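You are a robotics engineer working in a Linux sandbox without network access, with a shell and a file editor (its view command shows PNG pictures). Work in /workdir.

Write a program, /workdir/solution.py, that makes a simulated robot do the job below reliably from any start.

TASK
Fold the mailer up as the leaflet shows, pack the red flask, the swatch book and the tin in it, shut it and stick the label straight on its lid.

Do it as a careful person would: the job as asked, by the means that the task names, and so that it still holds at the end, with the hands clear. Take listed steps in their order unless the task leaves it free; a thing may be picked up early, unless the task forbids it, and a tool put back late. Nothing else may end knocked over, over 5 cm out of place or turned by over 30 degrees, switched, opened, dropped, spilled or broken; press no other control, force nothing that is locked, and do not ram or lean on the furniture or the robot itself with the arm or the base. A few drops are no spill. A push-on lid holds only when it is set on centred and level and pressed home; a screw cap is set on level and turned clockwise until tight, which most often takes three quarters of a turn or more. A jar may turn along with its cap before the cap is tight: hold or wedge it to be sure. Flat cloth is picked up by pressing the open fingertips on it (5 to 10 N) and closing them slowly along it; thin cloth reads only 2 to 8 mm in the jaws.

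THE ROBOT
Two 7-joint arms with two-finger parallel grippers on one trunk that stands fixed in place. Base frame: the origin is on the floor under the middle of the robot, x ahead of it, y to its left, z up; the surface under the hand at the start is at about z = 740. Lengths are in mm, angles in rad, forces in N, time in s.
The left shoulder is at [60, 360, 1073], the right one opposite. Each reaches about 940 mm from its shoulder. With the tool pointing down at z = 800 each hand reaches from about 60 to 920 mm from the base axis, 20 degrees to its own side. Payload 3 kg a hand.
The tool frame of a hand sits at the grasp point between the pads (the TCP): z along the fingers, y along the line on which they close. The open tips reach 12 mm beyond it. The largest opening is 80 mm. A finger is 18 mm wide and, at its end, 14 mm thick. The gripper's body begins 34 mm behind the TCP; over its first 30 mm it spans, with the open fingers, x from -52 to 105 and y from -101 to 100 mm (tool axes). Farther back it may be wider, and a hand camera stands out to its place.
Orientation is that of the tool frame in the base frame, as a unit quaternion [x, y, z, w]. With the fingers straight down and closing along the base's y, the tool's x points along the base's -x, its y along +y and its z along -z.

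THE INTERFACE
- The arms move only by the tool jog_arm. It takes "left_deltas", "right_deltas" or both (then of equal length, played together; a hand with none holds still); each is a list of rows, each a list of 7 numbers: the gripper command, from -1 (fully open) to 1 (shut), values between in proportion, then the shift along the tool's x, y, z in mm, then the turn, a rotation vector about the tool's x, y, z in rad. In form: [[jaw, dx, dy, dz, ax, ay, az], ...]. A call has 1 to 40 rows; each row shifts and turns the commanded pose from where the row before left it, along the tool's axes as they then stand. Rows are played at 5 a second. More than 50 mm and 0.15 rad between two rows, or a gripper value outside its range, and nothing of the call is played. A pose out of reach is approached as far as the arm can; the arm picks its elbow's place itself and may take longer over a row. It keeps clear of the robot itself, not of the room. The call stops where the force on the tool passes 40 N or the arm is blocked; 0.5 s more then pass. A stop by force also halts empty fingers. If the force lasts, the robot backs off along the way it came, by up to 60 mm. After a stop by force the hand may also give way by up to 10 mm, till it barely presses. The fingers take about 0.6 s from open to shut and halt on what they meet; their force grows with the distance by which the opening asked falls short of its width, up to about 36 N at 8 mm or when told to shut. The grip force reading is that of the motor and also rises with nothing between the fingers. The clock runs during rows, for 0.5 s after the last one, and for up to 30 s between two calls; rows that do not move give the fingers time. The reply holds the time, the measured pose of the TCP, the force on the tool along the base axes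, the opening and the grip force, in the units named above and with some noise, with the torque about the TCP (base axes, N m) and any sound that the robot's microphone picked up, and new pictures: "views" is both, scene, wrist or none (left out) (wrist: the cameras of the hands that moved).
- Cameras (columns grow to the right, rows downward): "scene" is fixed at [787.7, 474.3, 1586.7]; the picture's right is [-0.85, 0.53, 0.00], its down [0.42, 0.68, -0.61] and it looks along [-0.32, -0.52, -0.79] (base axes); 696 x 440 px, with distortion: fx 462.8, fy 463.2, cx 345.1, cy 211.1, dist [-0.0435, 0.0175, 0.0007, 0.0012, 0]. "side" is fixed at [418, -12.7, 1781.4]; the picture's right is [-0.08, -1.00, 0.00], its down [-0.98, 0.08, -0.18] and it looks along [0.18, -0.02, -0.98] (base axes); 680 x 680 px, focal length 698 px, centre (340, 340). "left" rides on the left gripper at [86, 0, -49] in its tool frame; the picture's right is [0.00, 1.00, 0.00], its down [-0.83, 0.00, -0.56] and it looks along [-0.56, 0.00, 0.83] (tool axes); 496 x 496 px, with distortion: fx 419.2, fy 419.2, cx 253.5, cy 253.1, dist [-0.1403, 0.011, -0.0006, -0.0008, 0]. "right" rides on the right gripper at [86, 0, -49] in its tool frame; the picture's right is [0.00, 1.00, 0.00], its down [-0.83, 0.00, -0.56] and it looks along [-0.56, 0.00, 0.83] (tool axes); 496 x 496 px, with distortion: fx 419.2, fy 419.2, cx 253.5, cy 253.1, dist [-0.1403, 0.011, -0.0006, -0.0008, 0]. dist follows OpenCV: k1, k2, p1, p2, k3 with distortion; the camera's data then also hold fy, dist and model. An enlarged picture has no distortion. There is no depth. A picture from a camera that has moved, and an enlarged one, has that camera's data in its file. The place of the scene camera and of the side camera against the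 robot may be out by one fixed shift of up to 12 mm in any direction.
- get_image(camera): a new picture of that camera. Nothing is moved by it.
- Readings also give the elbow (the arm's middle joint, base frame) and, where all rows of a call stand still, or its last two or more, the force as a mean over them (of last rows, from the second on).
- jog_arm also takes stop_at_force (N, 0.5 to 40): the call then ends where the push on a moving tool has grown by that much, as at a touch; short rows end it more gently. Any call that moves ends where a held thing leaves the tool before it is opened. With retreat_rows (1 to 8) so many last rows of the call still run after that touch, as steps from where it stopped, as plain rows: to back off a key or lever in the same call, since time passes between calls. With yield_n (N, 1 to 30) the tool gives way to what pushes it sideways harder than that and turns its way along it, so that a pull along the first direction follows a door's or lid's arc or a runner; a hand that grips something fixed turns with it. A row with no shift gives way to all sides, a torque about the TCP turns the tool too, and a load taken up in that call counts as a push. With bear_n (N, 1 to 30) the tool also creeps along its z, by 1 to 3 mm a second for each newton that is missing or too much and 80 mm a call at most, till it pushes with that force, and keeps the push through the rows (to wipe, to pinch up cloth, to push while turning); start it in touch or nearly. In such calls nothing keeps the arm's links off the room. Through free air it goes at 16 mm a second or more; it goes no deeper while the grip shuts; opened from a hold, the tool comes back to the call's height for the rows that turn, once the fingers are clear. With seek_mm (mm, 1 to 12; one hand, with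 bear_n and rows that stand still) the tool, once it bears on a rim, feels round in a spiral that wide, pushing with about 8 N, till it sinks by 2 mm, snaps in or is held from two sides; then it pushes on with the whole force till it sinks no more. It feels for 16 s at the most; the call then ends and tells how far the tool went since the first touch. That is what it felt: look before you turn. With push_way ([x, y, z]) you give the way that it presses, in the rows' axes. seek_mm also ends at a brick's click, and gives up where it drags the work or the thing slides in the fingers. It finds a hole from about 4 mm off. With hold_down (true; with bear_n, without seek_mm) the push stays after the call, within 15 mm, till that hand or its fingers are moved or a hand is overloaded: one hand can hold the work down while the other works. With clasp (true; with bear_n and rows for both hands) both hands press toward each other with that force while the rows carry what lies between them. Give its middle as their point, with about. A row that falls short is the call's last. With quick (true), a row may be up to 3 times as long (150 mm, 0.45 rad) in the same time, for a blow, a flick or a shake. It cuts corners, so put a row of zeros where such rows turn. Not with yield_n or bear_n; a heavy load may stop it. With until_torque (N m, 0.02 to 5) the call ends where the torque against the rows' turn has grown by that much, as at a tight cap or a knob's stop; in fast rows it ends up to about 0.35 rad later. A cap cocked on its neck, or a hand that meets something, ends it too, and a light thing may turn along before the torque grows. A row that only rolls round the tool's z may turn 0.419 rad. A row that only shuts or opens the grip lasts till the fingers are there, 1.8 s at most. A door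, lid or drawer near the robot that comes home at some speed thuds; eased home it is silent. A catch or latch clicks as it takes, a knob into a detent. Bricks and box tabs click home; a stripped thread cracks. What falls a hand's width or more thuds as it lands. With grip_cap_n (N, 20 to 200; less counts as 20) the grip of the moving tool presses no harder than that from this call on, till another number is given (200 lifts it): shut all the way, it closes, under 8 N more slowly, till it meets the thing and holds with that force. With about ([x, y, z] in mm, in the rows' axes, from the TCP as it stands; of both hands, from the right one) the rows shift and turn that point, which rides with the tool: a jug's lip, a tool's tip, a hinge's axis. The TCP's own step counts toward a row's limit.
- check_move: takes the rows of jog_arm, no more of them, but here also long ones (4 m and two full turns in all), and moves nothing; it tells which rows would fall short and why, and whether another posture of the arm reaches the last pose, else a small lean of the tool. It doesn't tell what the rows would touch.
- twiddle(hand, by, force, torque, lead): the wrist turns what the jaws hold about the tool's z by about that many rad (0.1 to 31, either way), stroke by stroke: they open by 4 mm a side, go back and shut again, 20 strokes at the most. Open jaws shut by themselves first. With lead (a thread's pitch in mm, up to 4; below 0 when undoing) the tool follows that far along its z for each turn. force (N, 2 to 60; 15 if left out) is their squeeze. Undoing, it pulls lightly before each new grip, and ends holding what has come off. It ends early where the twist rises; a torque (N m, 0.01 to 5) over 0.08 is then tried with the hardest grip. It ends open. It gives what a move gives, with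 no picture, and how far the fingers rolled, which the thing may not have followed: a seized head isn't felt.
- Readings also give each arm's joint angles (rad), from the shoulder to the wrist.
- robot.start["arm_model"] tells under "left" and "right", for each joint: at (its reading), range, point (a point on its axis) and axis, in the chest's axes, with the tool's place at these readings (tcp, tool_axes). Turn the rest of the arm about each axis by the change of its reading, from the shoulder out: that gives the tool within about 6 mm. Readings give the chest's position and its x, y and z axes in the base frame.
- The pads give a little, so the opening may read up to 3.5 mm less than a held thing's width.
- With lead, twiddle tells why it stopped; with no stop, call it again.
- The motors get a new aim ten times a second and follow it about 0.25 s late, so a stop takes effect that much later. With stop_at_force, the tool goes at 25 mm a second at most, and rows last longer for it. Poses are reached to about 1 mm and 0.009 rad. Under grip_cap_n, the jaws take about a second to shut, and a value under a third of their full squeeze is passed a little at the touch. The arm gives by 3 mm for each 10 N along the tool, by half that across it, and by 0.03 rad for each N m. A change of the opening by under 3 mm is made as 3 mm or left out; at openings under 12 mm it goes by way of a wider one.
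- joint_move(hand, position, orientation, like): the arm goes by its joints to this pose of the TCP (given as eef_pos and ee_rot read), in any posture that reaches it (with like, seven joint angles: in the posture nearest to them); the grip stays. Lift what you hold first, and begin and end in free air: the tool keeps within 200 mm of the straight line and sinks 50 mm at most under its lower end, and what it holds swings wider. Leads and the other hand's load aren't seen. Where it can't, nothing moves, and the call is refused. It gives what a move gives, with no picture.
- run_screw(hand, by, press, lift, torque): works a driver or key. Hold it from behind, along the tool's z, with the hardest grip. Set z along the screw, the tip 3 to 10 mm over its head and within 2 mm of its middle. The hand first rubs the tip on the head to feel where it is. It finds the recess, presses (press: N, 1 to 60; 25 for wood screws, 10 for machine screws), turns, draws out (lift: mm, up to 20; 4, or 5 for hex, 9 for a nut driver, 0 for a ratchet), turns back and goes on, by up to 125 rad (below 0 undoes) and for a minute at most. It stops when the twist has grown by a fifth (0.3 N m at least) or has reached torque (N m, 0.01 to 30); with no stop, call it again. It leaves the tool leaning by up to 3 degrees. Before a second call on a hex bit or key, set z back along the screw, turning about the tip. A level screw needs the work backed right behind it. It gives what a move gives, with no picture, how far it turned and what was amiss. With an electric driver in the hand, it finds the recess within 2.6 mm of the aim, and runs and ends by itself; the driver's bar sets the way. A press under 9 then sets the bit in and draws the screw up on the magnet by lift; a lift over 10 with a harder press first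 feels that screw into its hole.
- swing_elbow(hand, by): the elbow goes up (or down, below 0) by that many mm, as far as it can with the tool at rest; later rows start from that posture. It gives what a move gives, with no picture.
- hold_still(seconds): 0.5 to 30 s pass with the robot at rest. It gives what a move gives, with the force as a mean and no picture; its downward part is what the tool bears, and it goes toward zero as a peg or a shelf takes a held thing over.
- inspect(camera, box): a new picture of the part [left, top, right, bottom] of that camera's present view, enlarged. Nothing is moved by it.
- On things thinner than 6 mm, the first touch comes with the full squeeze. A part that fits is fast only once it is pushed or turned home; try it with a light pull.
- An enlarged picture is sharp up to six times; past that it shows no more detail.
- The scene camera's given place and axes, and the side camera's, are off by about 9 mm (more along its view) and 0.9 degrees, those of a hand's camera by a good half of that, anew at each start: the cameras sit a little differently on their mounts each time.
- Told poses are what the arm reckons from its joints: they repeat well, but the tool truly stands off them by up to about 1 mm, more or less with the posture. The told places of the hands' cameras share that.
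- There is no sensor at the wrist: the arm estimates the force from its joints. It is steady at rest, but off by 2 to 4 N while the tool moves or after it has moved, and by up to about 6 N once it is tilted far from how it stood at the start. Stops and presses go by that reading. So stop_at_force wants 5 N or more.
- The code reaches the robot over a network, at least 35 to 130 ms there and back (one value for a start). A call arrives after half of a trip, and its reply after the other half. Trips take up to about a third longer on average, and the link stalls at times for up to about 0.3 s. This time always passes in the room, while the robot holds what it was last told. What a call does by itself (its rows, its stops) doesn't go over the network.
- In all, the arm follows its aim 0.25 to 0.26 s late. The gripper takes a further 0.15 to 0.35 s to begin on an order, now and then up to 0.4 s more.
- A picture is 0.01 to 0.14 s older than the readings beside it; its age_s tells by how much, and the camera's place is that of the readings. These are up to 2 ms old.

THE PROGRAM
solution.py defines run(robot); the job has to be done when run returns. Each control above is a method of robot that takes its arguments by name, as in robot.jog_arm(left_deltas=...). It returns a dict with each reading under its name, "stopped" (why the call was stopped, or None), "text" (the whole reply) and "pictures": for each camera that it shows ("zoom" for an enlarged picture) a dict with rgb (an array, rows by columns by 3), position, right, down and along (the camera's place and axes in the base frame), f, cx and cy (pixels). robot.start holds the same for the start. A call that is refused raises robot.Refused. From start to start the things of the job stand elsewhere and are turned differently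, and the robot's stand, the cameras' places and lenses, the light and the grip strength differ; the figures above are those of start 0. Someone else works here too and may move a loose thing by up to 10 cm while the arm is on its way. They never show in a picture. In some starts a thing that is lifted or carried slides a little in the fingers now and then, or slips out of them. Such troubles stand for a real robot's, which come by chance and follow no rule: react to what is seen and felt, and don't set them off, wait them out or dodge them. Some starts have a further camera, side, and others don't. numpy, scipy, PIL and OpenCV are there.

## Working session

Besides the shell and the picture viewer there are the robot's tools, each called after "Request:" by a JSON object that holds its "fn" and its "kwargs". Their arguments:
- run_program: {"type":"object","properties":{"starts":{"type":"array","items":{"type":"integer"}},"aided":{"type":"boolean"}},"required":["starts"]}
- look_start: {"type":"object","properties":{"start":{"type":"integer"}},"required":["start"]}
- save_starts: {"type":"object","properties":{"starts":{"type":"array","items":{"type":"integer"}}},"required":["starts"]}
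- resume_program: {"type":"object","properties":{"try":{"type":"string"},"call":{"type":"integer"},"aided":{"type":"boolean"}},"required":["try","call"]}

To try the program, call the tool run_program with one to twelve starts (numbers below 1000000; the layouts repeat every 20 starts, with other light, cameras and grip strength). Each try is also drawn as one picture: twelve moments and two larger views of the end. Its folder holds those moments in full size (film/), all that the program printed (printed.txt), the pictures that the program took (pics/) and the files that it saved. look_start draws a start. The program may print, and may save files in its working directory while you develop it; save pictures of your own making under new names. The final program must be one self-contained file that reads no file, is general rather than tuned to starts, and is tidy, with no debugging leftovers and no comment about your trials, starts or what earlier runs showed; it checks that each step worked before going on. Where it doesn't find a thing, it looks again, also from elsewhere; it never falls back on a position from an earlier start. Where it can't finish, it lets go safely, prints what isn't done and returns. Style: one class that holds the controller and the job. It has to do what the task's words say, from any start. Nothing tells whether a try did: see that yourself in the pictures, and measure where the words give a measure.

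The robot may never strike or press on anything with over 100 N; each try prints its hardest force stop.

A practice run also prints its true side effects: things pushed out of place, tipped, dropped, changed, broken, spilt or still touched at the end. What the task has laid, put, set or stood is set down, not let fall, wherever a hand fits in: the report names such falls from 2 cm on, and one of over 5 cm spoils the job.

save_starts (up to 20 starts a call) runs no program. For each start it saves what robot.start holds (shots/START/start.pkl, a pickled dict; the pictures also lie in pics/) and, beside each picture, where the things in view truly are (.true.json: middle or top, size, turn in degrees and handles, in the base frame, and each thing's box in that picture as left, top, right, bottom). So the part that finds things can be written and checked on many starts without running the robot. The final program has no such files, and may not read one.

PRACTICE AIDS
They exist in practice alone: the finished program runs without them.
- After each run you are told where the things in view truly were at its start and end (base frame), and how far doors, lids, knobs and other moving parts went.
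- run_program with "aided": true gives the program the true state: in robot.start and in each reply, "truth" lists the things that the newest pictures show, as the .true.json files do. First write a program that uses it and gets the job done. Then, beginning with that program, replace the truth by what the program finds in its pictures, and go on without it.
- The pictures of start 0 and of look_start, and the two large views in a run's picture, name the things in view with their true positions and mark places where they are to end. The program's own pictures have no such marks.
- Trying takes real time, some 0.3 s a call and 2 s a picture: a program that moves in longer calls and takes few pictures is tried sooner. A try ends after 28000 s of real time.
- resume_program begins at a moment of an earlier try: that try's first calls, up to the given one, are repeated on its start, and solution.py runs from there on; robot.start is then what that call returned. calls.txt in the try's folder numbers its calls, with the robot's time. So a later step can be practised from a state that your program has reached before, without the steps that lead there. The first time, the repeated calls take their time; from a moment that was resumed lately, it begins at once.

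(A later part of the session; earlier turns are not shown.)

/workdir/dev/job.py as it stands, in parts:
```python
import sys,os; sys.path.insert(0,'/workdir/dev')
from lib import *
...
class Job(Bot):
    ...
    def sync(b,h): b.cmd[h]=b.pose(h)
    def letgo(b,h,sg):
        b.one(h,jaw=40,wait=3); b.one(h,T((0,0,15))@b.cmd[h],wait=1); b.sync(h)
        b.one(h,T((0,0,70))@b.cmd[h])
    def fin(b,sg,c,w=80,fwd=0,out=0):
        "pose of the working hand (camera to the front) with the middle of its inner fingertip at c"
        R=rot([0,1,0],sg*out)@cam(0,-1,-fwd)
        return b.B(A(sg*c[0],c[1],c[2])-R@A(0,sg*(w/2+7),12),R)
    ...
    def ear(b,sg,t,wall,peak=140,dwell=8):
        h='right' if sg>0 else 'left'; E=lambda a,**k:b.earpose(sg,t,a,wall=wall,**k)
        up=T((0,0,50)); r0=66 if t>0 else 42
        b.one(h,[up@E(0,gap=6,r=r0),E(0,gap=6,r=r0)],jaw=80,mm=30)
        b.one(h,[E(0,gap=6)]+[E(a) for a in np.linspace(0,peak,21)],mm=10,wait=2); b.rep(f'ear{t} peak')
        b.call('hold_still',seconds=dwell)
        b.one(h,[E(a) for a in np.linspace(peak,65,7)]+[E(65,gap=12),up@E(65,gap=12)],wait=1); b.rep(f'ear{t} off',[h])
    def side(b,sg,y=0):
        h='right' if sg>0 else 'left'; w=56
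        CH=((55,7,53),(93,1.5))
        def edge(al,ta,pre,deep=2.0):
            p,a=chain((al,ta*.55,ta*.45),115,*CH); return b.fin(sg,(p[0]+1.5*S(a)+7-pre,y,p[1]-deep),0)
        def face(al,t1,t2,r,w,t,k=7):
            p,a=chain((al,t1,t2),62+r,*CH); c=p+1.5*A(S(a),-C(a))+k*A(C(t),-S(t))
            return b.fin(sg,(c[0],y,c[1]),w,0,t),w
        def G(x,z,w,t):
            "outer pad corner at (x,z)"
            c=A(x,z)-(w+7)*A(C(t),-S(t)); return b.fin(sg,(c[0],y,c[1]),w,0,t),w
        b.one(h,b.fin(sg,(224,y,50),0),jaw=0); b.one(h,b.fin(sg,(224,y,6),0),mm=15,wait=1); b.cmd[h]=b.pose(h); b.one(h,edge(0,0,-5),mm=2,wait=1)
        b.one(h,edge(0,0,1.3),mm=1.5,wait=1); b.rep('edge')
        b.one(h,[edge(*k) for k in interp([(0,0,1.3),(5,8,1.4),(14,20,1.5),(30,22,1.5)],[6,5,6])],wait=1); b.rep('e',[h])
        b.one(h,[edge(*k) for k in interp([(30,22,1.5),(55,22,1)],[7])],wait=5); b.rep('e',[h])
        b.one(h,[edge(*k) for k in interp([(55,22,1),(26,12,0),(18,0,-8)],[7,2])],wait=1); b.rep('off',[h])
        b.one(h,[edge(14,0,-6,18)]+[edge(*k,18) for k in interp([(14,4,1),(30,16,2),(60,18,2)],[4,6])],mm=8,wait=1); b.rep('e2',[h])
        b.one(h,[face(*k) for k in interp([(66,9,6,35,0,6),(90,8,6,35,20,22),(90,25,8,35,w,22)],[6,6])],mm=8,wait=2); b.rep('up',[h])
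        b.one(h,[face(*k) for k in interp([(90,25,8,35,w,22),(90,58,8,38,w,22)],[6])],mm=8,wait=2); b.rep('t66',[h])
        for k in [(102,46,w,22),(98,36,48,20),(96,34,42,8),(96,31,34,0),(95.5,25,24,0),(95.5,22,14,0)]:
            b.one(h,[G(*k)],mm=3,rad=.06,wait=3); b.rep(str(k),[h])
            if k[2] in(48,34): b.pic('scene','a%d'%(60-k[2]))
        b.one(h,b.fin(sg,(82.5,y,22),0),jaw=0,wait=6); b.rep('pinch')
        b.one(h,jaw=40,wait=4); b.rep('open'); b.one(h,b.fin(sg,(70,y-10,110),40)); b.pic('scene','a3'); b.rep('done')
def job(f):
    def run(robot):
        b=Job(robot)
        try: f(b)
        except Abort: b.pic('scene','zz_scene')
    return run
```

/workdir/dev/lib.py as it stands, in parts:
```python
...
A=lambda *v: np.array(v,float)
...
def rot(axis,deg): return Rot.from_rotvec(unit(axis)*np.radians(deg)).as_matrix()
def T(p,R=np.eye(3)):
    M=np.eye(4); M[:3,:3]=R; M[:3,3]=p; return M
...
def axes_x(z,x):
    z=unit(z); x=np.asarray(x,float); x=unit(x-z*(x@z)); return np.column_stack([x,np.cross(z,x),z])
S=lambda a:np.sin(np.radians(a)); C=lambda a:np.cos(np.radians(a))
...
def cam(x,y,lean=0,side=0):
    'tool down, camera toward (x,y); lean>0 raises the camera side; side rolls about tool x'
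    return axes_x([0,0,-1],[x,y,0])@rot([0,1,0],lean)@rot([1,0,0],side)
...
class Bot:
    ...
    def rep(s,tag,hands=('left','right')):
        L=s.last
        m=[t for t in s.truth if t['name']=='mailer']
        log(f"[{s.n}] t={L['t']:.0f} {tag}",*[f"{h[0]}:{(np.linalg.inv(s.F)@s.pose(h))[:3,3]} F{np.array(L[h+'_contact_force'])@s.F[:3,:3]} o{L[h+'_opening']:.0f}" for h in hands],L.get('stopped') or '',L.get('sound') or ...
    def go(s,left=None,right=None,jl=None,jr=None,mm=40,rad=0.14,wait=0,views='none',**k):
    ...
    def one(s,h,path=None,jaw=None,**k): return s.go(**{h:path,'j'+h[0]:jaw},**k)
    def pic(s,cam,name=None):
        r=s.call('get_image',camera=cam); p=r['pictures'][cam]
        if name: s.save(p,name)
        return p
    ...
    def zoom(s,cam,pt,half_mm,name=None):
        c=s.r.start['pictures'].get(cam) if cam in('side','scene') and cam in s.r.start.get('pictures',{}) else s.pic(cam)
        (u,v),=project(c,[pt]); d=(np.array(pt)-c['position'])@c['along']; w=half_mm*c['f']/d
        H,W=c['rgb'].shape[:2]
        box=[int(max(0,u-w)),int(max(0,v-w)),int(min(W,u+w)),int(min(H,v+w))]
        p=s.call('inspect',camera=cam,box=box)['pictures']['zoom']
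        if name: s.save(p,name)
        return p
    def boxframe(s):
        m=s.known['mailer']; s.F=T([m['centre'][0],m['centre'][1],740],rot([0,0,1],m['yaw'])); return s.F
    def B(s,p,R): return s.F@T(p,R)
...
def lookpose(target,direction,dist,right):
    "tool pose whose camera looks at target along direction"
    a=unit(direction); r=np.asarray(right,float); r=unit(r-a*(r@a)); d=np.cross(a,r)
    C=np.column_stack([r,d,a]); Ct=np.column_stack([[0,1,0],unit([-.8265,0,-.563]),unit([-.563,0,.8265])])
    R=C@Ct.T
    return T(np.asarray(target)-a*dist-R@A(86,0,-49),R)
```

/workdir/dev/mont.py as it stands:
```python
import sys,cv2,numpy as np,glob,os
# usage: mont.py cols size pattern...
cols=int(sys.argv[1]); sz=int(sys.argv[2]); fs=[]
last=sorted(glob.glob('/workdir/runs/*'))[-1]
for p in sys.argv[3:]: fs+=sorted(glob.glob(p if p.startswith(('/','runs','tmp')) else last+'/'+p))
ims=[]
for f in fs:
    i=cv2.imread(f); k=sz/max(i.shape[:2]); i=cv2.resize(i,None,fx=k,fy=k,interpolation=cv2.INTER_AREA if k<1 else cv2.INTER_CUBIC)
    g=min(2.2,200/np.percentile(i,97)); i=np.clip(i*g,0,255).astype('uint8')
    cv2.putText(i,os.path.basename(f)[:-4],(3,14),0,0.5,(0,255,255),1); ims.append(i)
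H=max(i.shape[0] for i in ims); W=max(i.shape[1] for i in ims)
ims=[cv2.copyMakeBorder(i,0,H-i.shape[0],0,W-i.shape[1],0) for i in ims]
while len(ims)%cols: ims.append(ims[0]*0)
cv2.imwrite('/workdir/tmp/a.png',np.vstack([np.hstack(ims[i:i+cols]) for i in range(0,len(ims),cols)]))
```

Request:
{"fn": "resume_program", "kwargs": {"try": "034_start18", "call": 35, "aided": true}}

```text
start 18: the program ran to its end; ended at 171 s after 21 calls; force stops 0; side effects: proof box front is still touched; picture: runs/044_start18/film.png
truly, at the start (base frame, mm): mailer middle [542.0, 18.0, 742.0], turned -149.0 degrees; red flask middle [513.0, 276.0, 749.0], turned 25.0 degrees; mailer inside top [544.0, 15.0, 743.0], turned -149.0 degrees; swatch book middle [590.0, 340.0, 748.0], turned 2.0 degrees; tin middle [415.0, 385.0, 749.0], turned -53.0 degrees; label middle [451.0, -357.0, 815.0], turned -65.0 degrees; mailer tuck flap middle [667.0, -192.0, 741.0], turned to 0.0 degrees (shut 90.0, open 0.0); mailer lid middle [627.0, -125.0, 742.0], turned to 0.0 degrees (shut 90.0, open 0.0); mailer left lid wing middle [715.0, -74.0, 742.0], turned to 0.0 degrees (shut 90.0, open 0.0); mailer right lid wing middle [540.0, -178.0, 742.0], turned to -0.0 degrees (shut 90.0, open 0.0); mailer back wall middle [585.0, -54.0, 742.0], turned to -0.1 degrees (shut 90.0, open 0.0); mailer left front ear middle [598.0, 148.0, 742.0], turned to -0.0 degrees (shut 90.0, open 0.0); label feeder middle [491.0, -338.0, 777.0], turned -65.0 degrees; mailer left back ear middle [683.0, 6.0, 742.0], turned to -0.0 degrees (shut 90.0, open 0.0); mailer right back ear middle [486.0, -112.0, 742.0], turned to -0.0 degrees (shut 90.0, open 0.0); mailer leaflet middle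 [882.0, 18.0, 873.0], turned -90.0 degrees
truly, at the end (base frame, mm): mailer middle [543.0, 71.0, 742.0], turned -90.0 degrees; red flask middle [467.0, 297.0, 749.0], turned -10.0 degrees; mailer inside top [547.0, 71.0, 743.0], turned -90.0 degrees; swatch book middle [574.0, 343.0, 748.0], turned -14.0 degrees; tin middle [415.0, 385.0, 749.0], turned -53.0 degrees; label middle [451.0, -357.0, 815.0], turned -65.0 degrees; mailer left front ear middle [511.0, 162.0, 768.0], turned to 86.0 degrees (shut 90.0, open 0.0); mailer right front ear middle [485.0, -44.0, 768.0], turned to -0.9 degrees (shut 90.0, open 0.0); mailer front wall middle [486.0, 71.0, 769.0], turned to 89.8 degrees (shut 90.0, open 0.0); mailer left outer wall middle [543.0, 192.0, 742.0], turned to 0.3 degrees (shut 90.0, open 0.0); mailer right outer wall middle [542.0, -50.0, 742.0], turned to 0.1 degrees (shut 90.0, open 0.0); mailer left back ear middle [583.0, 165.0, 773.0], turned to 78.3 degrees (shut 90.0, open 0.0); mailer left wall top middle [543.0, 222.0, 742.0], turned to 0.0 degrees (shut 90.0, open 0.0); mailer right wall top middle [542.0, -81.0, 742.0], turned to -0.0 degrees (shut 90.0, open 0.0); mailer left inner wall middle [544.0, 253.0, 742.0], turned to 0.0 degrees (shut 90.0, open 0.0); mailer back wall middle [606.0, 70.0, 768.0], turned to 75.6 degrees (shut 90.0, open 0.0)
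truly, parts that move: mailer tuck flap turns from 90 (shut) to 0 (open) degrees: 0 at the start, 0 to 0 on the way, 0 at the end; mailer lid turns from 90 (shut) to 0 (open) degrees: 0 at the start, -12.2 to 0 on the way, -12.2 at the end; mailer left lid wing turns from 90 (shut) to 0 (open) degrees: 0 at the start, 0 to 0 on the way, -0 at the end; mailer right lid wing turns from 90 (shut) to 0 (open) degrees: -0 at the start, -0 to -0 on the way, 0 at the end; mailer back wall turns from 90 (shut) to 0 (open) degrees: -0.1 at the start, -0.1 to 84.8 on the way, 75.6 at the end; mailer left front ear turns from 90 (shut) to 0 (open) degrees: -0 at the start, -0.9 to 145.7 on the way, 86 at the end; mailer left back ear turns from 90 (shut) to 0 (open) degrees: -0 at the start, -11.3 to 138.4 on the way, 78.3 at the end; mailer right back ear turns from 90 (shut) to 0 (open) degrees: -0 at the start, -11.3 to -0 on the way, -11.2 at the end
```

```bash
cd /workdir && dev/L 250
```

```text
/workdir/runs/044_start18
[4] t=119 grip l:[-58.9 -55.4  31.7] F[-0.8 -0.6 11.1] o3 r:[ 58.6 -54.6  34.9] F[ 1.5 -1.9  1. ] o3   | bw=79 fw=90 lbe=-11 rbe=-11 ([541.0, 72.0, 742.0], -89.0, 0)
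[11] t=135 ear-1 peak l:[-116.   -22.3   41.1] F[-0.8  0.5  0.1] o80 r:[ 59.  -53.3  34.7] F[ 4.2 -1.8  6.7] o3   | bw=79 fw=90 lbe=-11 lfe=146 rbe=-11 ([543.0, 70.0, 741.0], -90.0, 0)
[13] t=146 ear-1 off l:[-179.2  -34.5   90.6] F[ 0.2 -0.1 -1.2] o80   | bw=79 fw=90 lbe=-11 lfe=86 rbe=-11 ([543.0, 71.0, 742.0], -90.0, 0)
[15] t=154 ear1 peak l:[-115.    25.1   38.9] F[-1.5 -2.6  0.2] o80 r:[ 59.1 -53.2  34.5] F[ 0.3 -1.9  6.9] o3   | bw=85 fw=90 lbe=138 lfe=86 rbe=-11 ([544.0, 69.0, 742.0], -91.0, 0)
[17] t=165 ear1 off l:[-184.4   37.2   88.8] F[ 0.5 -1.5 -2. ] o80   | bw=76 fw=90 lbe=78 lfe=86 rbe=-11 ([543.0, 70.0, 742.0], -90.0, 0)
  ?? off left 19.0 ['left hand out of reach, approached as far as the arm can: row 3 (row 3: the arm would meet the other arm; short by 5.0 mm and 0.0 rad)', "left joints allow a turn about the tool's z of: [2.269, 0.0]"]
[20] t=171 ABORT l:[-78.8 -50.4  55. ] F[-0.1 -0.2  0.1] o50 r:[ 57.5 -56.6  34.3] F[ 1.3 -0.4  6.2] o3   | bw=76 fw=90 lfe=86 rbe=-11 ([543.0, 71.0, 742.0], -90.0, 0)
```

```bash
cd /workdir && cat > solution.py <<'E'
import sys,os; sys.path.insert(0,'/workdir/dev')
from job import *
@job
def run(b):
    b.boxframe(); b.jaw['right']=1; B=b.B
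    b.go(jr=30,wait=3); b.go(right=B((70,-56.5,45),cam(1,0,-28)),wait=1); b.sync('right'); b.go(right=B((70,-56.5,42),cam(1,0,-28)))
    b.go(jr=0,wait=5); b.go(right=T((0,0,-3))@b.cmd['right'],mm=1); b.boxframe()
    def P(dy,z,pitch,x=-78,lean=0):
        "palm point 90 behind the jaws at (x, 33.5+dy, z)"
        R=rot([1,0,0],-pitch)@cam(-1,0,-lean); k=np.sign(R[1,1])
        return B(A(x,33.5+dy,z)-R@A(0,90*k,-34),R)
    b.go(left=[B((-110,-60,150),cam(-1,0)),P(0,120,4)],jl=50)
    b.go(left=P(14,66,4),mm=15,wait=1); b.sync('left'); b.rep('over')
    for k in [(14,61,4),(14,59,4),(13,57,4),(9,55,4),(4,53.5,4),(0,52.5,4),(0,52,2)]:
        b.go(left=P(*k),mm=1.5,wait=2); b.rep(str(k))
    b.go(jl=0,wait=5); b.rep('grip'); b.pic('scene','a1')
    b.letgo('right',-1); b.rep('free')
E
```

```text
(no output)
```

Request:
{"fn": "resume_program", "kwargs": {"try": "044_start18", "call": 53, "aided": true}}

```text
start 18: the program ran to its end; ended at 197 s after 19 calls; force stops 0; side effects: proof box front is still touched; picture: runs/045_start18/film.png
truly, at the start (base frame, mm): mailer middle [542.0, 18.0, 742.0], turned -149.0 degrees; red flask middle [513.0, 276.0, 749.0], turned 25.0 degrees; mailer inside top [544.0, 15.0, 743.0], turned -149.0 degrees; swatch book middle [590.0, 340.0, 748.0], turned 2.0 degrees; tin middle [415.0, 385.0, 749.0], turned -53.0 degrees; label middle [451.0, -357.0, 815.0], turned -65.0 degrees; mailer tuck flap middle [667.0, -192.0, 741.0], turned to 0.0 degrees (shut 90.0, open 0.0); mailer lid middle [627.0, -125.0, 742.0], turned to 0.0 degrees (shut 90.0, open 0.0); mailer left lid wing middle [715.0, -74.0, 742.0], turned to 0.0 degrees (shut 90.0, open 0.0); mailer right lid wing middle [540.0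, -178.0, 742.0], turned to -0.0 degrees (shut 90.0, open 0.0); mailer back wall middle [585.0, -54.0, 742.0], turned to -0.1 degrees (shut 90.0, open 0.0); mailer left front ear middle [598.0, 148.0, 742.0], turned to -0.0 degrees (shut 90.0, open 0.0); label feeder middle [491.0, -338.0, 777.0], turned -65.0 degrees; mailer left back ear middle [683.0, 6.0, 742.0], turned to -0.0 degrees (shut 90.0, open 0.0); mailer right back ear middle [486.0, -112.0, 742.0], turned to -0.0 degrees (shut 90.0, open 0.0); mailer leaflet middle [882.0, 18.0, 873.0], turned -90.0 degrees
truly, at the end (base frame, mm): mailer middle [540.0, 71.0, 742.0], turned -90.0 degrees; red flask middle [467.0, 297.0, 749.0], turned -10.0 degrees; mailer inside top [544.0, 71.0, 743.0], turned -90.0 degrees; swatch book middle [574.0, 343.0, 748.0], turned -14.0 degrees; tin middle [415.0, 385.0, 749.0], turned -53.0 degrees; label middle [451.0, -357.0, 815.0], turned -65.0 degrees; mailer left front ear middle [509.0, 162.0, 767.0], turned to 85.9 degrees (shut 90.0, open 0.0); mailer left outer wall middle [540.0, 192.0, 742.0], turned to 0.2 degrees (shut 90.0, open 0.0); mailer front wall middle [484.0, 71.0, 769.0], turned to 91.5 degrees (shut 90.0, open 0.0); mailer left wall top middle [540.0, 222.0, 742.0], turned to 0.0 degrees (shut 90.0, open 0.0); mailer left back ear middle [580.0, 166.0, 773.0], turned to 76.6 degrees (shut 90.0, open 0.0); mailer right front ear middle [484.0, -44.0, 768.0], turned to -0.9 degrees (shut 90.0, open 0.0); mailer left inner wall middle [541.0, 253.0, 742.0], turned to 0.0 degrees (shut 90.0, open 0.0); mailer right outer wall middle [540.0, -50.0, 742.0], turned to 0.3 degrees (shut 90.0, open 0.0); mailer back wall middle [604.0, 71.0, 768.0],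 turned to 75.5 degrees (shut 90.0, open 0.0); mailer right lid wing middle [636.0, -32.0, 845.0], turned to 0.0 degrees (shut 90.0, open 0.0)
truly, parts that move: mailer tuck flap turns from 90 (shut) to 0 (open) degrees: 0 at the start, 0 to 0 on the way, 0 at the end; mailer lid turns from 90 (shut) to 0 (open) degrees: 0 at the start, -12.2 to 0 on the way, -12.2 at the end; mailer left lid wing turns from 90 (shut) to 0 (open) degrees: 0 at the start, 0 to 0 on the way, -0 at the end; mailer right lid wing turns from 90 (shut) to 0 (open) degrees: -0 at the start, -0 to -0 on the way, 0 at the end; mailer back wall turns from 90 (shut) to 0 (open) degrees: -0.1 at the start, -0.1 to 84.8 on the way, 75.5 at the end; mailer left front ear turns from 90 (shut) to 0 (open) degrees: -0 at the start, -0.9 to 145.7 on the way, 85.9 at the end; mailer left back ear turns from 90 (shut) to 0 (open) degrees: -0 at the start, -11.3 to 138.4 on the way, 76.6 at the end; mailer right back ear turns from 90 (shut) to 0 (open) degrees: -0 at the start, -11.3 to -0 on the way, -11.2 at the end
```

```bash
cd /workdir && dev/L 250
```

```text
/workdir/runs/045_start18
[7] t=179 over l:[-78.1 -44.9  38.1] F[ 0.4  0.7 -0.8] o50 r:[ 69.7 -55.7  41.7] F[-0.4 -1.3  8.1] o3   | bw=75 fw=90 lfe=86 rbe=-11 ([542.0, 71.0, 742.0], -90.0, 0)
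[8] t=180 (14, 61, 4) l:[-77.7 -44.5  33.1] F[ 0.7  0.2 -0.1] o50 r:[ 69.7 -55.7  41.7] F[ 0.2 -1.3  6.5] o3   | bw=75 fw=90 lfe=86 rbe=-11 ([542.0, 71.0, 741.0], -90.0, 0)
[9] t=182 (14, 59, 4) l:[-77.2 -44.1  31.6] F[ 0.5 -0.4  0. ] o50 r:[ 69.7 -55.7  41.7] F[-0.7 -1.3  7.7] o3   | bw=75 fw=90 lfe=86 rbe=-11 ([542.0, 71.0, 742.0], -90.0, 0)
[10] t=183 (13, 57, 4) l:[-77.7 -45.3  29.8] F[ 0.7  0.2 -0.3] o50 r:[ 69.7 -55.6  41.7] F[-0.8 -1.3  7.7] o3   | bw=75 fw=90 lfe=86 rbe=-11 ([542.0, 71.0, 742.0], -90.0, 0)
[11] t=185 (9, 55, 4) l:[-77.  -49.1  27.2] F[ 0.   0.  -0.5] o50 r:[ 69.6 -55.6  41.7] F[-0.9 -0.9  7.7] o3   | bw=76 fw=90 lfe=86 rbe=-11 ([542.0, 71.0, 742.0], -90.0, 0)
[12] t=187 (4, 53.5, 4) l:[-77.1 -54.   25.6] F[ 0.1  0.3 -0.8] o50 r:[ 69.6 -55.6  41.7] F[ 0.1 -1.5  6.6] o3   | bw=76 fw=90 lfe=86 rbe=-11 ([542.0, 71.0, 742.0], -90.0, 0)
[13] t=188 (0, 52.5, 4) l:[-77.3 -58.4  24.6] F[ 0.7  0.1 -0.6] o50 r:[ 69.7 -55.5  41.7] F[-0.9 -0.8  7.6] o3   | bw=76 fw=90 lfe=86 rbe=-11 ([542.0, 71.0, 742.0], -90.0, 0)
[14] t=190 (0, 52, 2) l:[-77.1 -56.8  22.8] F[-0.4 -1.7  4.8] o50 r:[ 69.7 -55.4  41.7] F[ 0.1 -1.4  8.8] o3   | bw=76 fw=90 lfe=86 rbe=-11 ([542.0, 71.0, 741.0], -90.0, 0)
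[15] t=192 grip l:[-77.2 -56.5  22.9] F[2.2 0.6 3. ] o3 r:[ 69.7 -55.3  41.6] F[ 0.9 -1.9  8.7] o3   | bw=76 fw=91 lfe=86 rbe=-11 ([542.0, 71.0, 742.0], -89.0, 0)
[19] t=197 free l:[-77.6 -56.9  22.9] F[ 0.7 -0.   4. ] o3 r:[ 70.5 -56.2 122.9] F[1.  1.1 0.7] o40   | bw=76 fw=92 lfe=86 l=-12 rbe=-11 ([540.0, 71.0, 742.0], -90.0, 0)
```

```bash
cd /workdir && cat > solution.py <<'E'
import sys,os; sys.path.insert(0,'/workdir/dev')
from job import *
@job
def run(b):
    b.boxframe(); B=b.B; F=b.F
    P=lambda *p:(F@A(*p,1))[:3]
    b.zoom('scene',P(-80,0,55),110,'a1')
    b.go(right=lookpose(P(-80,10,55),F[:3,:3]@A(-1,0.05,-.42),230,F[:3,:3]@A(0,1,0)))
    b.pic('right','a2')
E
```

```text
(no output)
```

Request:
{"fn": "resume_program", "kwargs": {"try": "045_start18", "call": 72, "aided": true}}

```text
start 18: the program ran to its end; ended at 202 s after 4 calls; force stops 0; side effects: proof box front is still touched; picture: runs/046_start18/film.png
truly, at the start (base frame, mm): mailer middle [542.0, 18.0, 742.0], turned -149.0 degrees; red flask middle [513.0, 276.0, 749.0], turned 25.0 degrees; mailer inside top [544.0, 15.0, 743.0], turned -149.0 degrees; swatch book middle [590.0, 340.0, 748.0], turned 2.0 degrees; tin middle [415.0, 385.0, 749.0], turned -53.0 degrees; label middle [451.0, -357.0, 815.0], turned -65.0 degrees; mailer tuck flap middle [667.0, -192.0, 741.0], turned to 0.0 degrees (shut 90.0, open 0.0); mailer lid middle [627.0, -125.0, 742.0], turned to 0.0 degrees (shut 90.0, open 0.0); mailer left lid wing middle [715.0, -74.0, 742.0], turned to 0.0 degrees (shut 90.0, open 0.0); mailer right lid wing middle [540.0, -178.0, 742.0], turned to -0.0 degrees (shut 90.0, open 0.0); mailer back wall middle [585.0, -54.0, 742.0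], turned to -0.1 degrees (shut 90.0, open 0.0); mailer left front ear middle [598.0, 148.0, 742.0], turned to -0.0 degrees (shut 90.0, open 0.0); label feeder middle [491.0, -338.0, 777.0], turned -65.0 degrees; mailer left back ear middle [683.0, 6.0, 742.0], turned to -0.0 degrees (shut 90.0, open 0.0); mailer right back ear middle [486.0, -112.0, 742.0], turned to -0.0 degrees (shut 90.0, open 0.0); mailer leaflet middle [882.0, 18.0, 873.0], turned -90.0 degrees
truly, at the end (base frame, mm): mailer middle [540.0, 71.0, 742.0], turned -90.0 degrees; red flask middle [467.0, 297.0, 749.0], turned -10.0 degrees; mailer inside top [544.0, 71.0, 743.0], turned -90.0 degrees; swatch book middle [574.0, 343.0, 748.0], turned -14.0 degrees; tin middle [415.0, 385.0, 749.0], turned -53.0 degrees; mailer left front ear middle [509.0, 162.0, 767.0], turned to 85.9 degrees (shut 90.0, open 0.0); mailer left outer wall middle [540.0, 192.0, 742.0], turned to 0.2 degrees (shut 90.0, open 0.0); mailer front wall middle [484.0, 71.0, 769.0], turned to 91.5 degrees (shut 90.0, open 0.0); mailer right front ear middle [484.0, -44.0, 768.0], turned to -0.9 degrees (shut 90.0, open 0.0); mailer left wall top middle [540.0, 222.0, 742.0], turned to 0.0 degrees (shut 90.0, open 0.0); mailer left back ear middle [580.0, 166.0, 773.0], turned to 76.6 degrees (shut 90.0, open 0.0); mailer right outer wall middle [540.0, -50.0, 742.0], turned to 0.3 degrees (shut 90.0, open 0.0); mailer left inner wall middle [540.0, 253.0, 742.0], turned to 0.0 degrees (shut 90.0, open 0.0); mailer right lid wing middle [636.0, -32.0, 845.0], turned to 0.0 degrees (shut 90.0, open 0.0); mailer right back ear middle [608.0, -44.0, 766.0], turned to -11.2 degrees (shut 90.0, open 0.0); mailer right wall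 top middle [540.0, -81.0, 742.0], turned to -0.0 degrees (shut 90.0, open 0.0)
truly, parts that move: mailer tuck flap turns from 90 (shut) to 0 (open) degrees: 0 at the start, 0 to 0 on the way, 0 at the end; mailer lid turns from 90 (shut) to 0 (open) degrees: 0 at the start, 0 to 0 on the way, 0 at the end; mailer left lid wing turns from 90 (shut) to 0 (open) degrees: 0 at the start, 0 to 0 on the way, -0 at the end; mailer right lid wing turns from 90 (shut) to 0 (open) degrees: -0 at the start, -0 to -0 on the way, 0 at the end; mailer back wall turns from 90 (shut) to 0 (open) degrees: -0.1 at the start, -0.1 to 75.5 on the way, 75.5 at the end; mailer left front ear turns from 90 (shut) to 0 (open) degrees: -0 at the start, -0 to 86 on the way, 85.9 at the end; mailer left back ear turns from 90 (shut) to 0 (open) degrees: -0 at the start, -0 to 78.3 on the way, 76.6 at the end; mailer right back ear turns from 90 (shut) to 0 (open) degrees: -0 at the start, -11.2 to -0 on the way, -11.2 at the end
```

```bash
cd /workdir && dev/L 250; python dev/mont.py 2 600 'a*.png'
```

```text
/workdir/runs/046_start18
  ?? off right 45.2 ['right hand out of reach, approached as far as the arm can: row 11 (row 11: joint 2, 5 at its end (1 is at the shoulder); short by 3.0 mm and 0.122 rad)', "right joints allow a turn about the tool's z of: [1.92, -0.175]"]
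[3] t=202 ABORT l:[-76.3 -54.8  22.7] F[-0.6 -1.   7.2] o3 r:[ 69.3 -27.1 102.6] F[ 0.8 -2.5  1.8] o40   | fw=92 lbe=77 lfe=86 rbe=-11 ([540.0, 71.0, 742.0], -90.0, 0)
```

View /workdir/tmp/a.png

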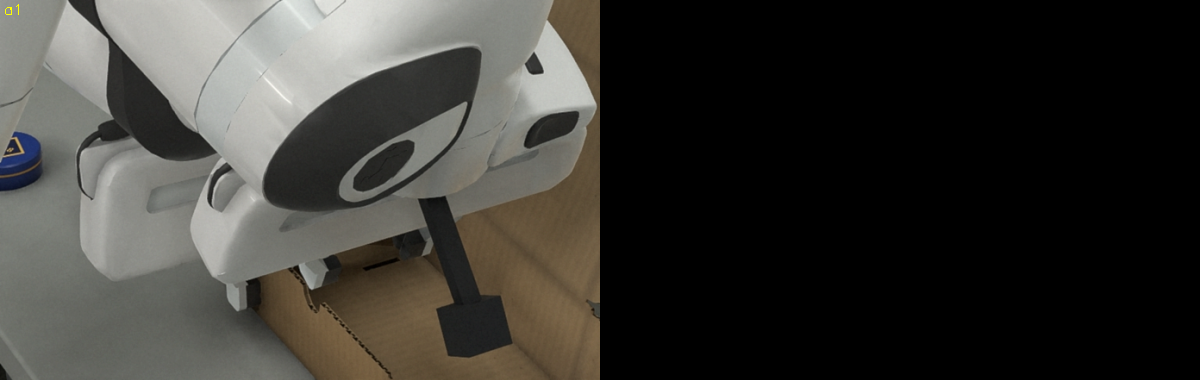

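```bash
cd /workdir
python - <<'E'
s=open('dev/job.py').read()
i=s.index("        for k in [(102,46,w,22)"); j=s.index("def job(f)")
s=s[:i]+"""        for k in [(102,46,w,22),(98,36,48,20),(96,34,42,8),(96,31,34,0),(95.5,25,24,0),(95,18,20,0)]:
            b.one(h,[G(*k)],mm=3,rad=.06,wait=1)
        b.rep('rolled',[h])
    def flat(b,sg,c,tilt=82,at=(-9.3,0,2)):
        "hand lying level, coming from side sg, camera up"
        R=axes_x([-sg*S(tilt),0,-C(tilt)],[-sg*C(tilt),0,S(tilt)])
        return b.B(A(sg*c[0],c[1],c[2])-R@A(*at),R)
    def square(b,sg):
        h='right' if sg>0 else 'left'; F=lambda z,x=95:b.flat(sg,(x,0,z))
        b.one(h,[b.flat(sg,(150,-20,140),40),F(110,150)],jaw=80); b.one(h,F(70,130),wait=1); b.sync(h); b.one(h,[F(66),F(60)],mm=10,wait=1); b.rep('over')
        for z,w in [(58,80),(56.5,74),(55,68),(53.5,62),(52,56),(50,50),(48,47)]:
            b.one(h,[(F(z),w)],wait=2); b.rep(f'{z} {w}',[h])
"""+s[j:]
open('dev/job.py','w').write(s)
E
cat > solution.py <<'E'
import sys,os; sys.path.insert(0,'/workdir/dev')
from job import *
@job
def run(b):
    b.boxframe(); b.jaw['left']=1; B=b.B
    b.go(left=T((0,0,-2))@b.cmd['left'],mm=1)
    b.go(right=b.fin(1,(150,-100,150)))
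    b.ear(1,-1,90); b.ear(1,1,76)
    b.boxframe(); b.side(1,-6)
    b.letgo('left',1); b.square(-1); b.pic('scene','a1')
E
```

```text
(no output)
```

Request:
{"fn": "resume_program", "kwargs": {"try": "045_start18", "call": 72, "aided": true}}

```text
start 18: the program ran to its end; ended at 302 s after 40 calls; force stops 0; side effects: proof box left front ear is still touched; proof box left back ear is still touched; proof box right side is still touched; proof box right inner is still touched; picture: runs/047_start18/film.png
truly, at the start (base frame, mm): mailer middle [542.0, 18.0, 742.0], turned -149.0 degrees; red flask middle [513.0, 276.0, 749.0], turned 25.0 degrees; mailer inside top [544.0, 15.0, 743.0], turned -149.0 degrees; swatch book middle [590.0, 340.0, 748.0], turned 2.0 degrees; tin middle [415.0, 385.0, 749.0], turned -53.0 degrees; label middle [451.0, -357.0, 815.0], turned -65.0 degrees; mailer tuck flap middle [667.0, -192.0, 741.0], turned to 0.0 degrees (shut 90.0, open 0.0); mailer lid middle [627.0, -125.0, 742.0], turned to 0.0 degrees (shut 90.0, open 0.0); mailer left lid wing middle [715.0, -74.0, 742.0], turned to 0.0 degrees (shut 90.0, open 0.0); mailer right lid wing middle [540.0, -178.0, 742.0], turned to -0.0 degrees (shut 90.0, open 0.0); mailer back wall middle [585.0, -54.0, 742.0], turned to -0.1 degrees (shut 90.0, open 0.0); mailer left front ear middle [598.0, 148.0, 742.0], turned to -0.0 degrees (shut 90.0, open 0.0); label feeder middle [491.0, -338.0, 777.0], turned -65.0 degrees; mailer left back ear middle [683.0, 6.0, 742.0], turned to -0.0 degrees (shut 90.0, open 0.0); mailer right back ear middle [486.0, -112.0, 742.0], turned to -0.0 degrees (shut 90.0, open 0.0); mailer leaflet middle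 [882.0, 18.0, 873.0], turned -90.0 degrees
truly, at the end (base frame, mm): mailer middle [542.0, 71.0, 742.0], turned -90.0 degrees; red flask middle [467.0, 297.0, 749.0], turned -10.0 degrees; mailer inside top [546.0, 71.0, 743.0], turned -90.0 degrees; swatch book middle [574.0, 343.0, 748.0], turned -14.0 degrees; label middle [451.0, -357.0, 815.0], turned -65.0 degrees; mailer right outer wall middle [541.0, -23.0, 769.0], turned to 88.7 degrees (shut 90.0, open 0.0); mailer right front ear middle [510.0, -19.0, 767.0], turned to 89.5 degrees (shut 90.0, open 0.0); mailer right wall top middle [541.0, -20.0, 798.0], turned to 72.4 degrees (shut 90.0, open 0.0); mailer left front ear middle [511.0, 163.0, 767.0], turned to 85.4 degrees (shut 90.0, open 0.0); mailer left back ear middle [573.0, 166.0, 767.0], turned to 77.7 degrees (shut 90.0, open 0.0); mailer left outer wall middle [542.0, 192.0, 742.0], turned to 0.2 degrees (shut 90.0, open 0.0); mailer left wall top middle [542.0, 223.0, 742.0], turned to -0.0 degrees (shut 90.0, open 0.0); mailer left lid wing middle [607.0, 173.0, 852.0], turned to -0.0 degrees (shut 90.0, open 0.0); mailer front wall middle [486.0, 71.0, 769.0], turned to 91.6 degrees (shut 90.0, open 0.0); mailer left inner wall middle [542.0, 253.0, 742.0], turned to -0.0 degrees (shut 90.0, open 0.0); mailer back wall middle [597.0, 71.0, 769.0], turned to 91.5 degrees (shut 90.0, open 0.0)
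truly, parts that move: mailer tuck flap turns from 90 (shut) to 0 (open) degrees: 0 at the start, 0 to 0 on the way, 0 at the end; mailer lid turns from 90 (shut) to 0 (open) degrees: 0 at the start, -12.2 to 0 on the way, -12.2 at the end; mailer left lid wing turns from 90 (shut) to 0 (open) degrees: 0 at the start, 0 to 0 on the way, -0 at the end; mailer right lid wing turns from 90 (shut) to 0 (open) degrees: -0 at the start, -0.3 to -0 on the way, -0.3 at the end; mailer back wall turns from 90 (shut) to 0 (open) degrees: -0.1 at the start, -0.1 to 91.5 on the way, 91.5 at the end; mailer left front ear turns from 90 (shut) to 0 (open) degrees: -0 at the start, -0 to 85.9 on the way, 85.4 at the end; mailer left back ear turns from 90 (shut) to 0 (open) degrees: -0 at the start, -0 to 77.7 on the way, 77.7 at the end; mailer right back ear turns from 90 (shut) to 0 (open) degrees: -0 at the start, -11.2 to 138.9 on the way, 89.5 at the end
```

```bash
cd /workdir && dev/L 250
```

```text
/workdir/runs/047_start18
[4] t=208 ear-1 peak l:[-76.4 -54.7  22.6] F[-0.2 -1.3 12.3] o3 r:[119.1 -20.1  41.1] F[1.  0.1 0.6] o80   | fw=92 lbe=76 lfe=86 rbe=-11 rfe=137 ([540.0, 71.0, 742.0], -90.0, 0)
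[6] t=219 ear-1 off r:[179.4 -33.8  91.3] F[ 0.3 -0.2  0.5] o80   | fw=92 lbe=76 lfe=86 rbe=-11 rfe=80 ([540.0, 71.0, 742.0], -90.0, 0)
[8] t=227 ear1 peak l:[-76.7 -54.8  22.6] F[-0.5 -1.7 11.6] o3 r:[119.7  24.8  40. ] F[ 2.2 -2.3 -0.5] o80   | fw=92 lbe=76 lfe=86 rbe=139 rfe=80 ([541.0, 72.0, 742.0], -89.0, 0)
[10] t=238 ear1 off r:[183.7  40.6  88.5] F[ 1.1 -3.3  0.3] o80   | fw=92 lbe=76 lfe=86 rbe=82 ([541.0, 71.0, 742.0], -90.0, 0)
[14] t=245 edge l:[-75.9 -55.5  22.6] F[-0.1 -0.7 10.4] o3 r:[222.4  -5.7  12.4] F[ 5.1 -2.   7.6] o0   | fw=92 lbe=76 lfe=86 rbe=82 rfe=80 ([541.0, 70.0, 742.0], -90.0, 0)
[15] t=249 e r:[192.9  -6.8  84.4] F[ 1.9 -2.6 -0.2] o0   | fw=90 lbe=76 lfe=86 rbe=82 rfe=82 riw=14 row=24 rwt=19 ([540.0, 71.0, 742.0], -90.0, 0)
[16] t=252 e r:[154.5  -6.7 114.1] F[ 2.7 -1.1  0.6] o0   | fw=91 lbe=76 lfe=86 rbe=82 rfe=83 row=17 rwt=4 ([540.0, 71.0, 742.0], -90.0, 0)
[17] t=255 off r:[225.8  -6.5  46. ] F[ 0.6 -1.7  0.5] o0   | fw=91 lbe=76 lfe=86 rbe=82 rfe=83 row=17 rwt=4 ([540.0, 71.0, 741.0], -90.0, 0)
[18] t=260 e2 r:[148.3  -6.1 101.5] F[ 2.3 -0.5  0.6] o0   | fw=91 lbe=76 lfe=86 rbe=82 rfe=88 riw=8 row=58 rwt=14 ([541.0, 71.0, 741.0], -90.0, 0)
[19] t=264 up r:[116.3  -6.5  88.9] F[0.5 0.6 3.2] o56   | fw=92 lbe=76 lfe=86 rbe=90 rfe=90 riw=12 row=90 rwt=20 ([540.0, 71.0, 741.0], -90.0, 0)
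[20] t=266 t66 r:[98.  -6.  72.8] F[3.8 0.1 2.6] o56   | fw=92 lbe=76 lfe=86 rbe=92 rfe=90 riw=13 row=90 rwt=51 ([541.0, 72.0, 742.0], -90.0, 0)
[26] t=280 rolled r:[85.  -6.  30.4] F[ 0.6 -0.8  0. ] o20   | bw=82 fw=92 lbe=76 lfe=86 rbe=89 rfe=90 riw=94 row=89 rwt=71 ([541.0, 72.0, 741.0], -90.0, 0)
[32] t=293 over l:[-95.9   0.5  69.7] F[2.2 1.8 0. ] o80 r:[85.3 -5.8 30.3] F[ 1.  -0.5  1.5] o20   | fw=83 lbe=76 lfe=86 rbe=89 rfe=89 riw=93 row=89 rwt=72 ([542.0, 71.0, 741.0], -90.0, 0)
[33] t=294 58 80 l:[-95.9   0.8  67.3] F[2.6 2.1 0. ] o80   | fw=83 lbe=76 lfe=86 rbe=89 rfe=89 riw=93 row=89 rwt=72 ([542.0, 71.0, 741.0], -90.0, 0)
[34] t=296 56.5 74 l:[-96.    0.5  65.7] F[2.5 2.2 0.3] o74   | fw=83 lbe=77 lfe=86 rbe=89 rfe=89 riw=93 row=89 rwt=72 ([542.0, 71.0, 741.0], -90.0, 0)
[35] t=297 55 68 l:[-95.9   0.6  65. ] F[2.1 1.8 4.2] o67   | fw=84 lbe=77 lfe=86 rbe=89 rfe=89 riw=93 row=89 rwt=72 ([542.0, 71.0, 741.0], -90.0, 0)
[36] t=298 53.5 62 l:[-96.    0.8  64.5] F[3.  3.6 5.4] o61   | fw=86 lbe=76 lfe=85 rbe=89 rfe=89 riw=93 row=89 rwt=72 ([542.0, 71.0, 742.0], -90.0, 0)
[37] t=299 52 56 l:[-96.1   1.   63.3] F[1.8 1.5 6.3] o56   | fw=89 lbe=76 lfe=85 rbe=89 rfe=89 riw=93 row=89 rwt=72 ([542.0, 71.0, 741.0], -90.0, 0)
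[38] t=300 50 50 l:[-96.2   0.7  62.4] F[ 1.4  0.3 11.3] o51   | fw=92 lbe=76 lfe=85 rbe=90 rfe=90 riw=93 row=89 rwt=72 ([542.0, 71.0, 741.0], -90.0, 0)
[39] t=302 48 47 l:[-95.8   0.9  62.1] F[ 2.1  1.3 14.4] o48   | fw=92 lbe=78 lfe=85 rbe=90 rfe=90 riw=93 row=89 rwt=72 ([542.0, 71.0, 742.0], -90.0, 0)
```

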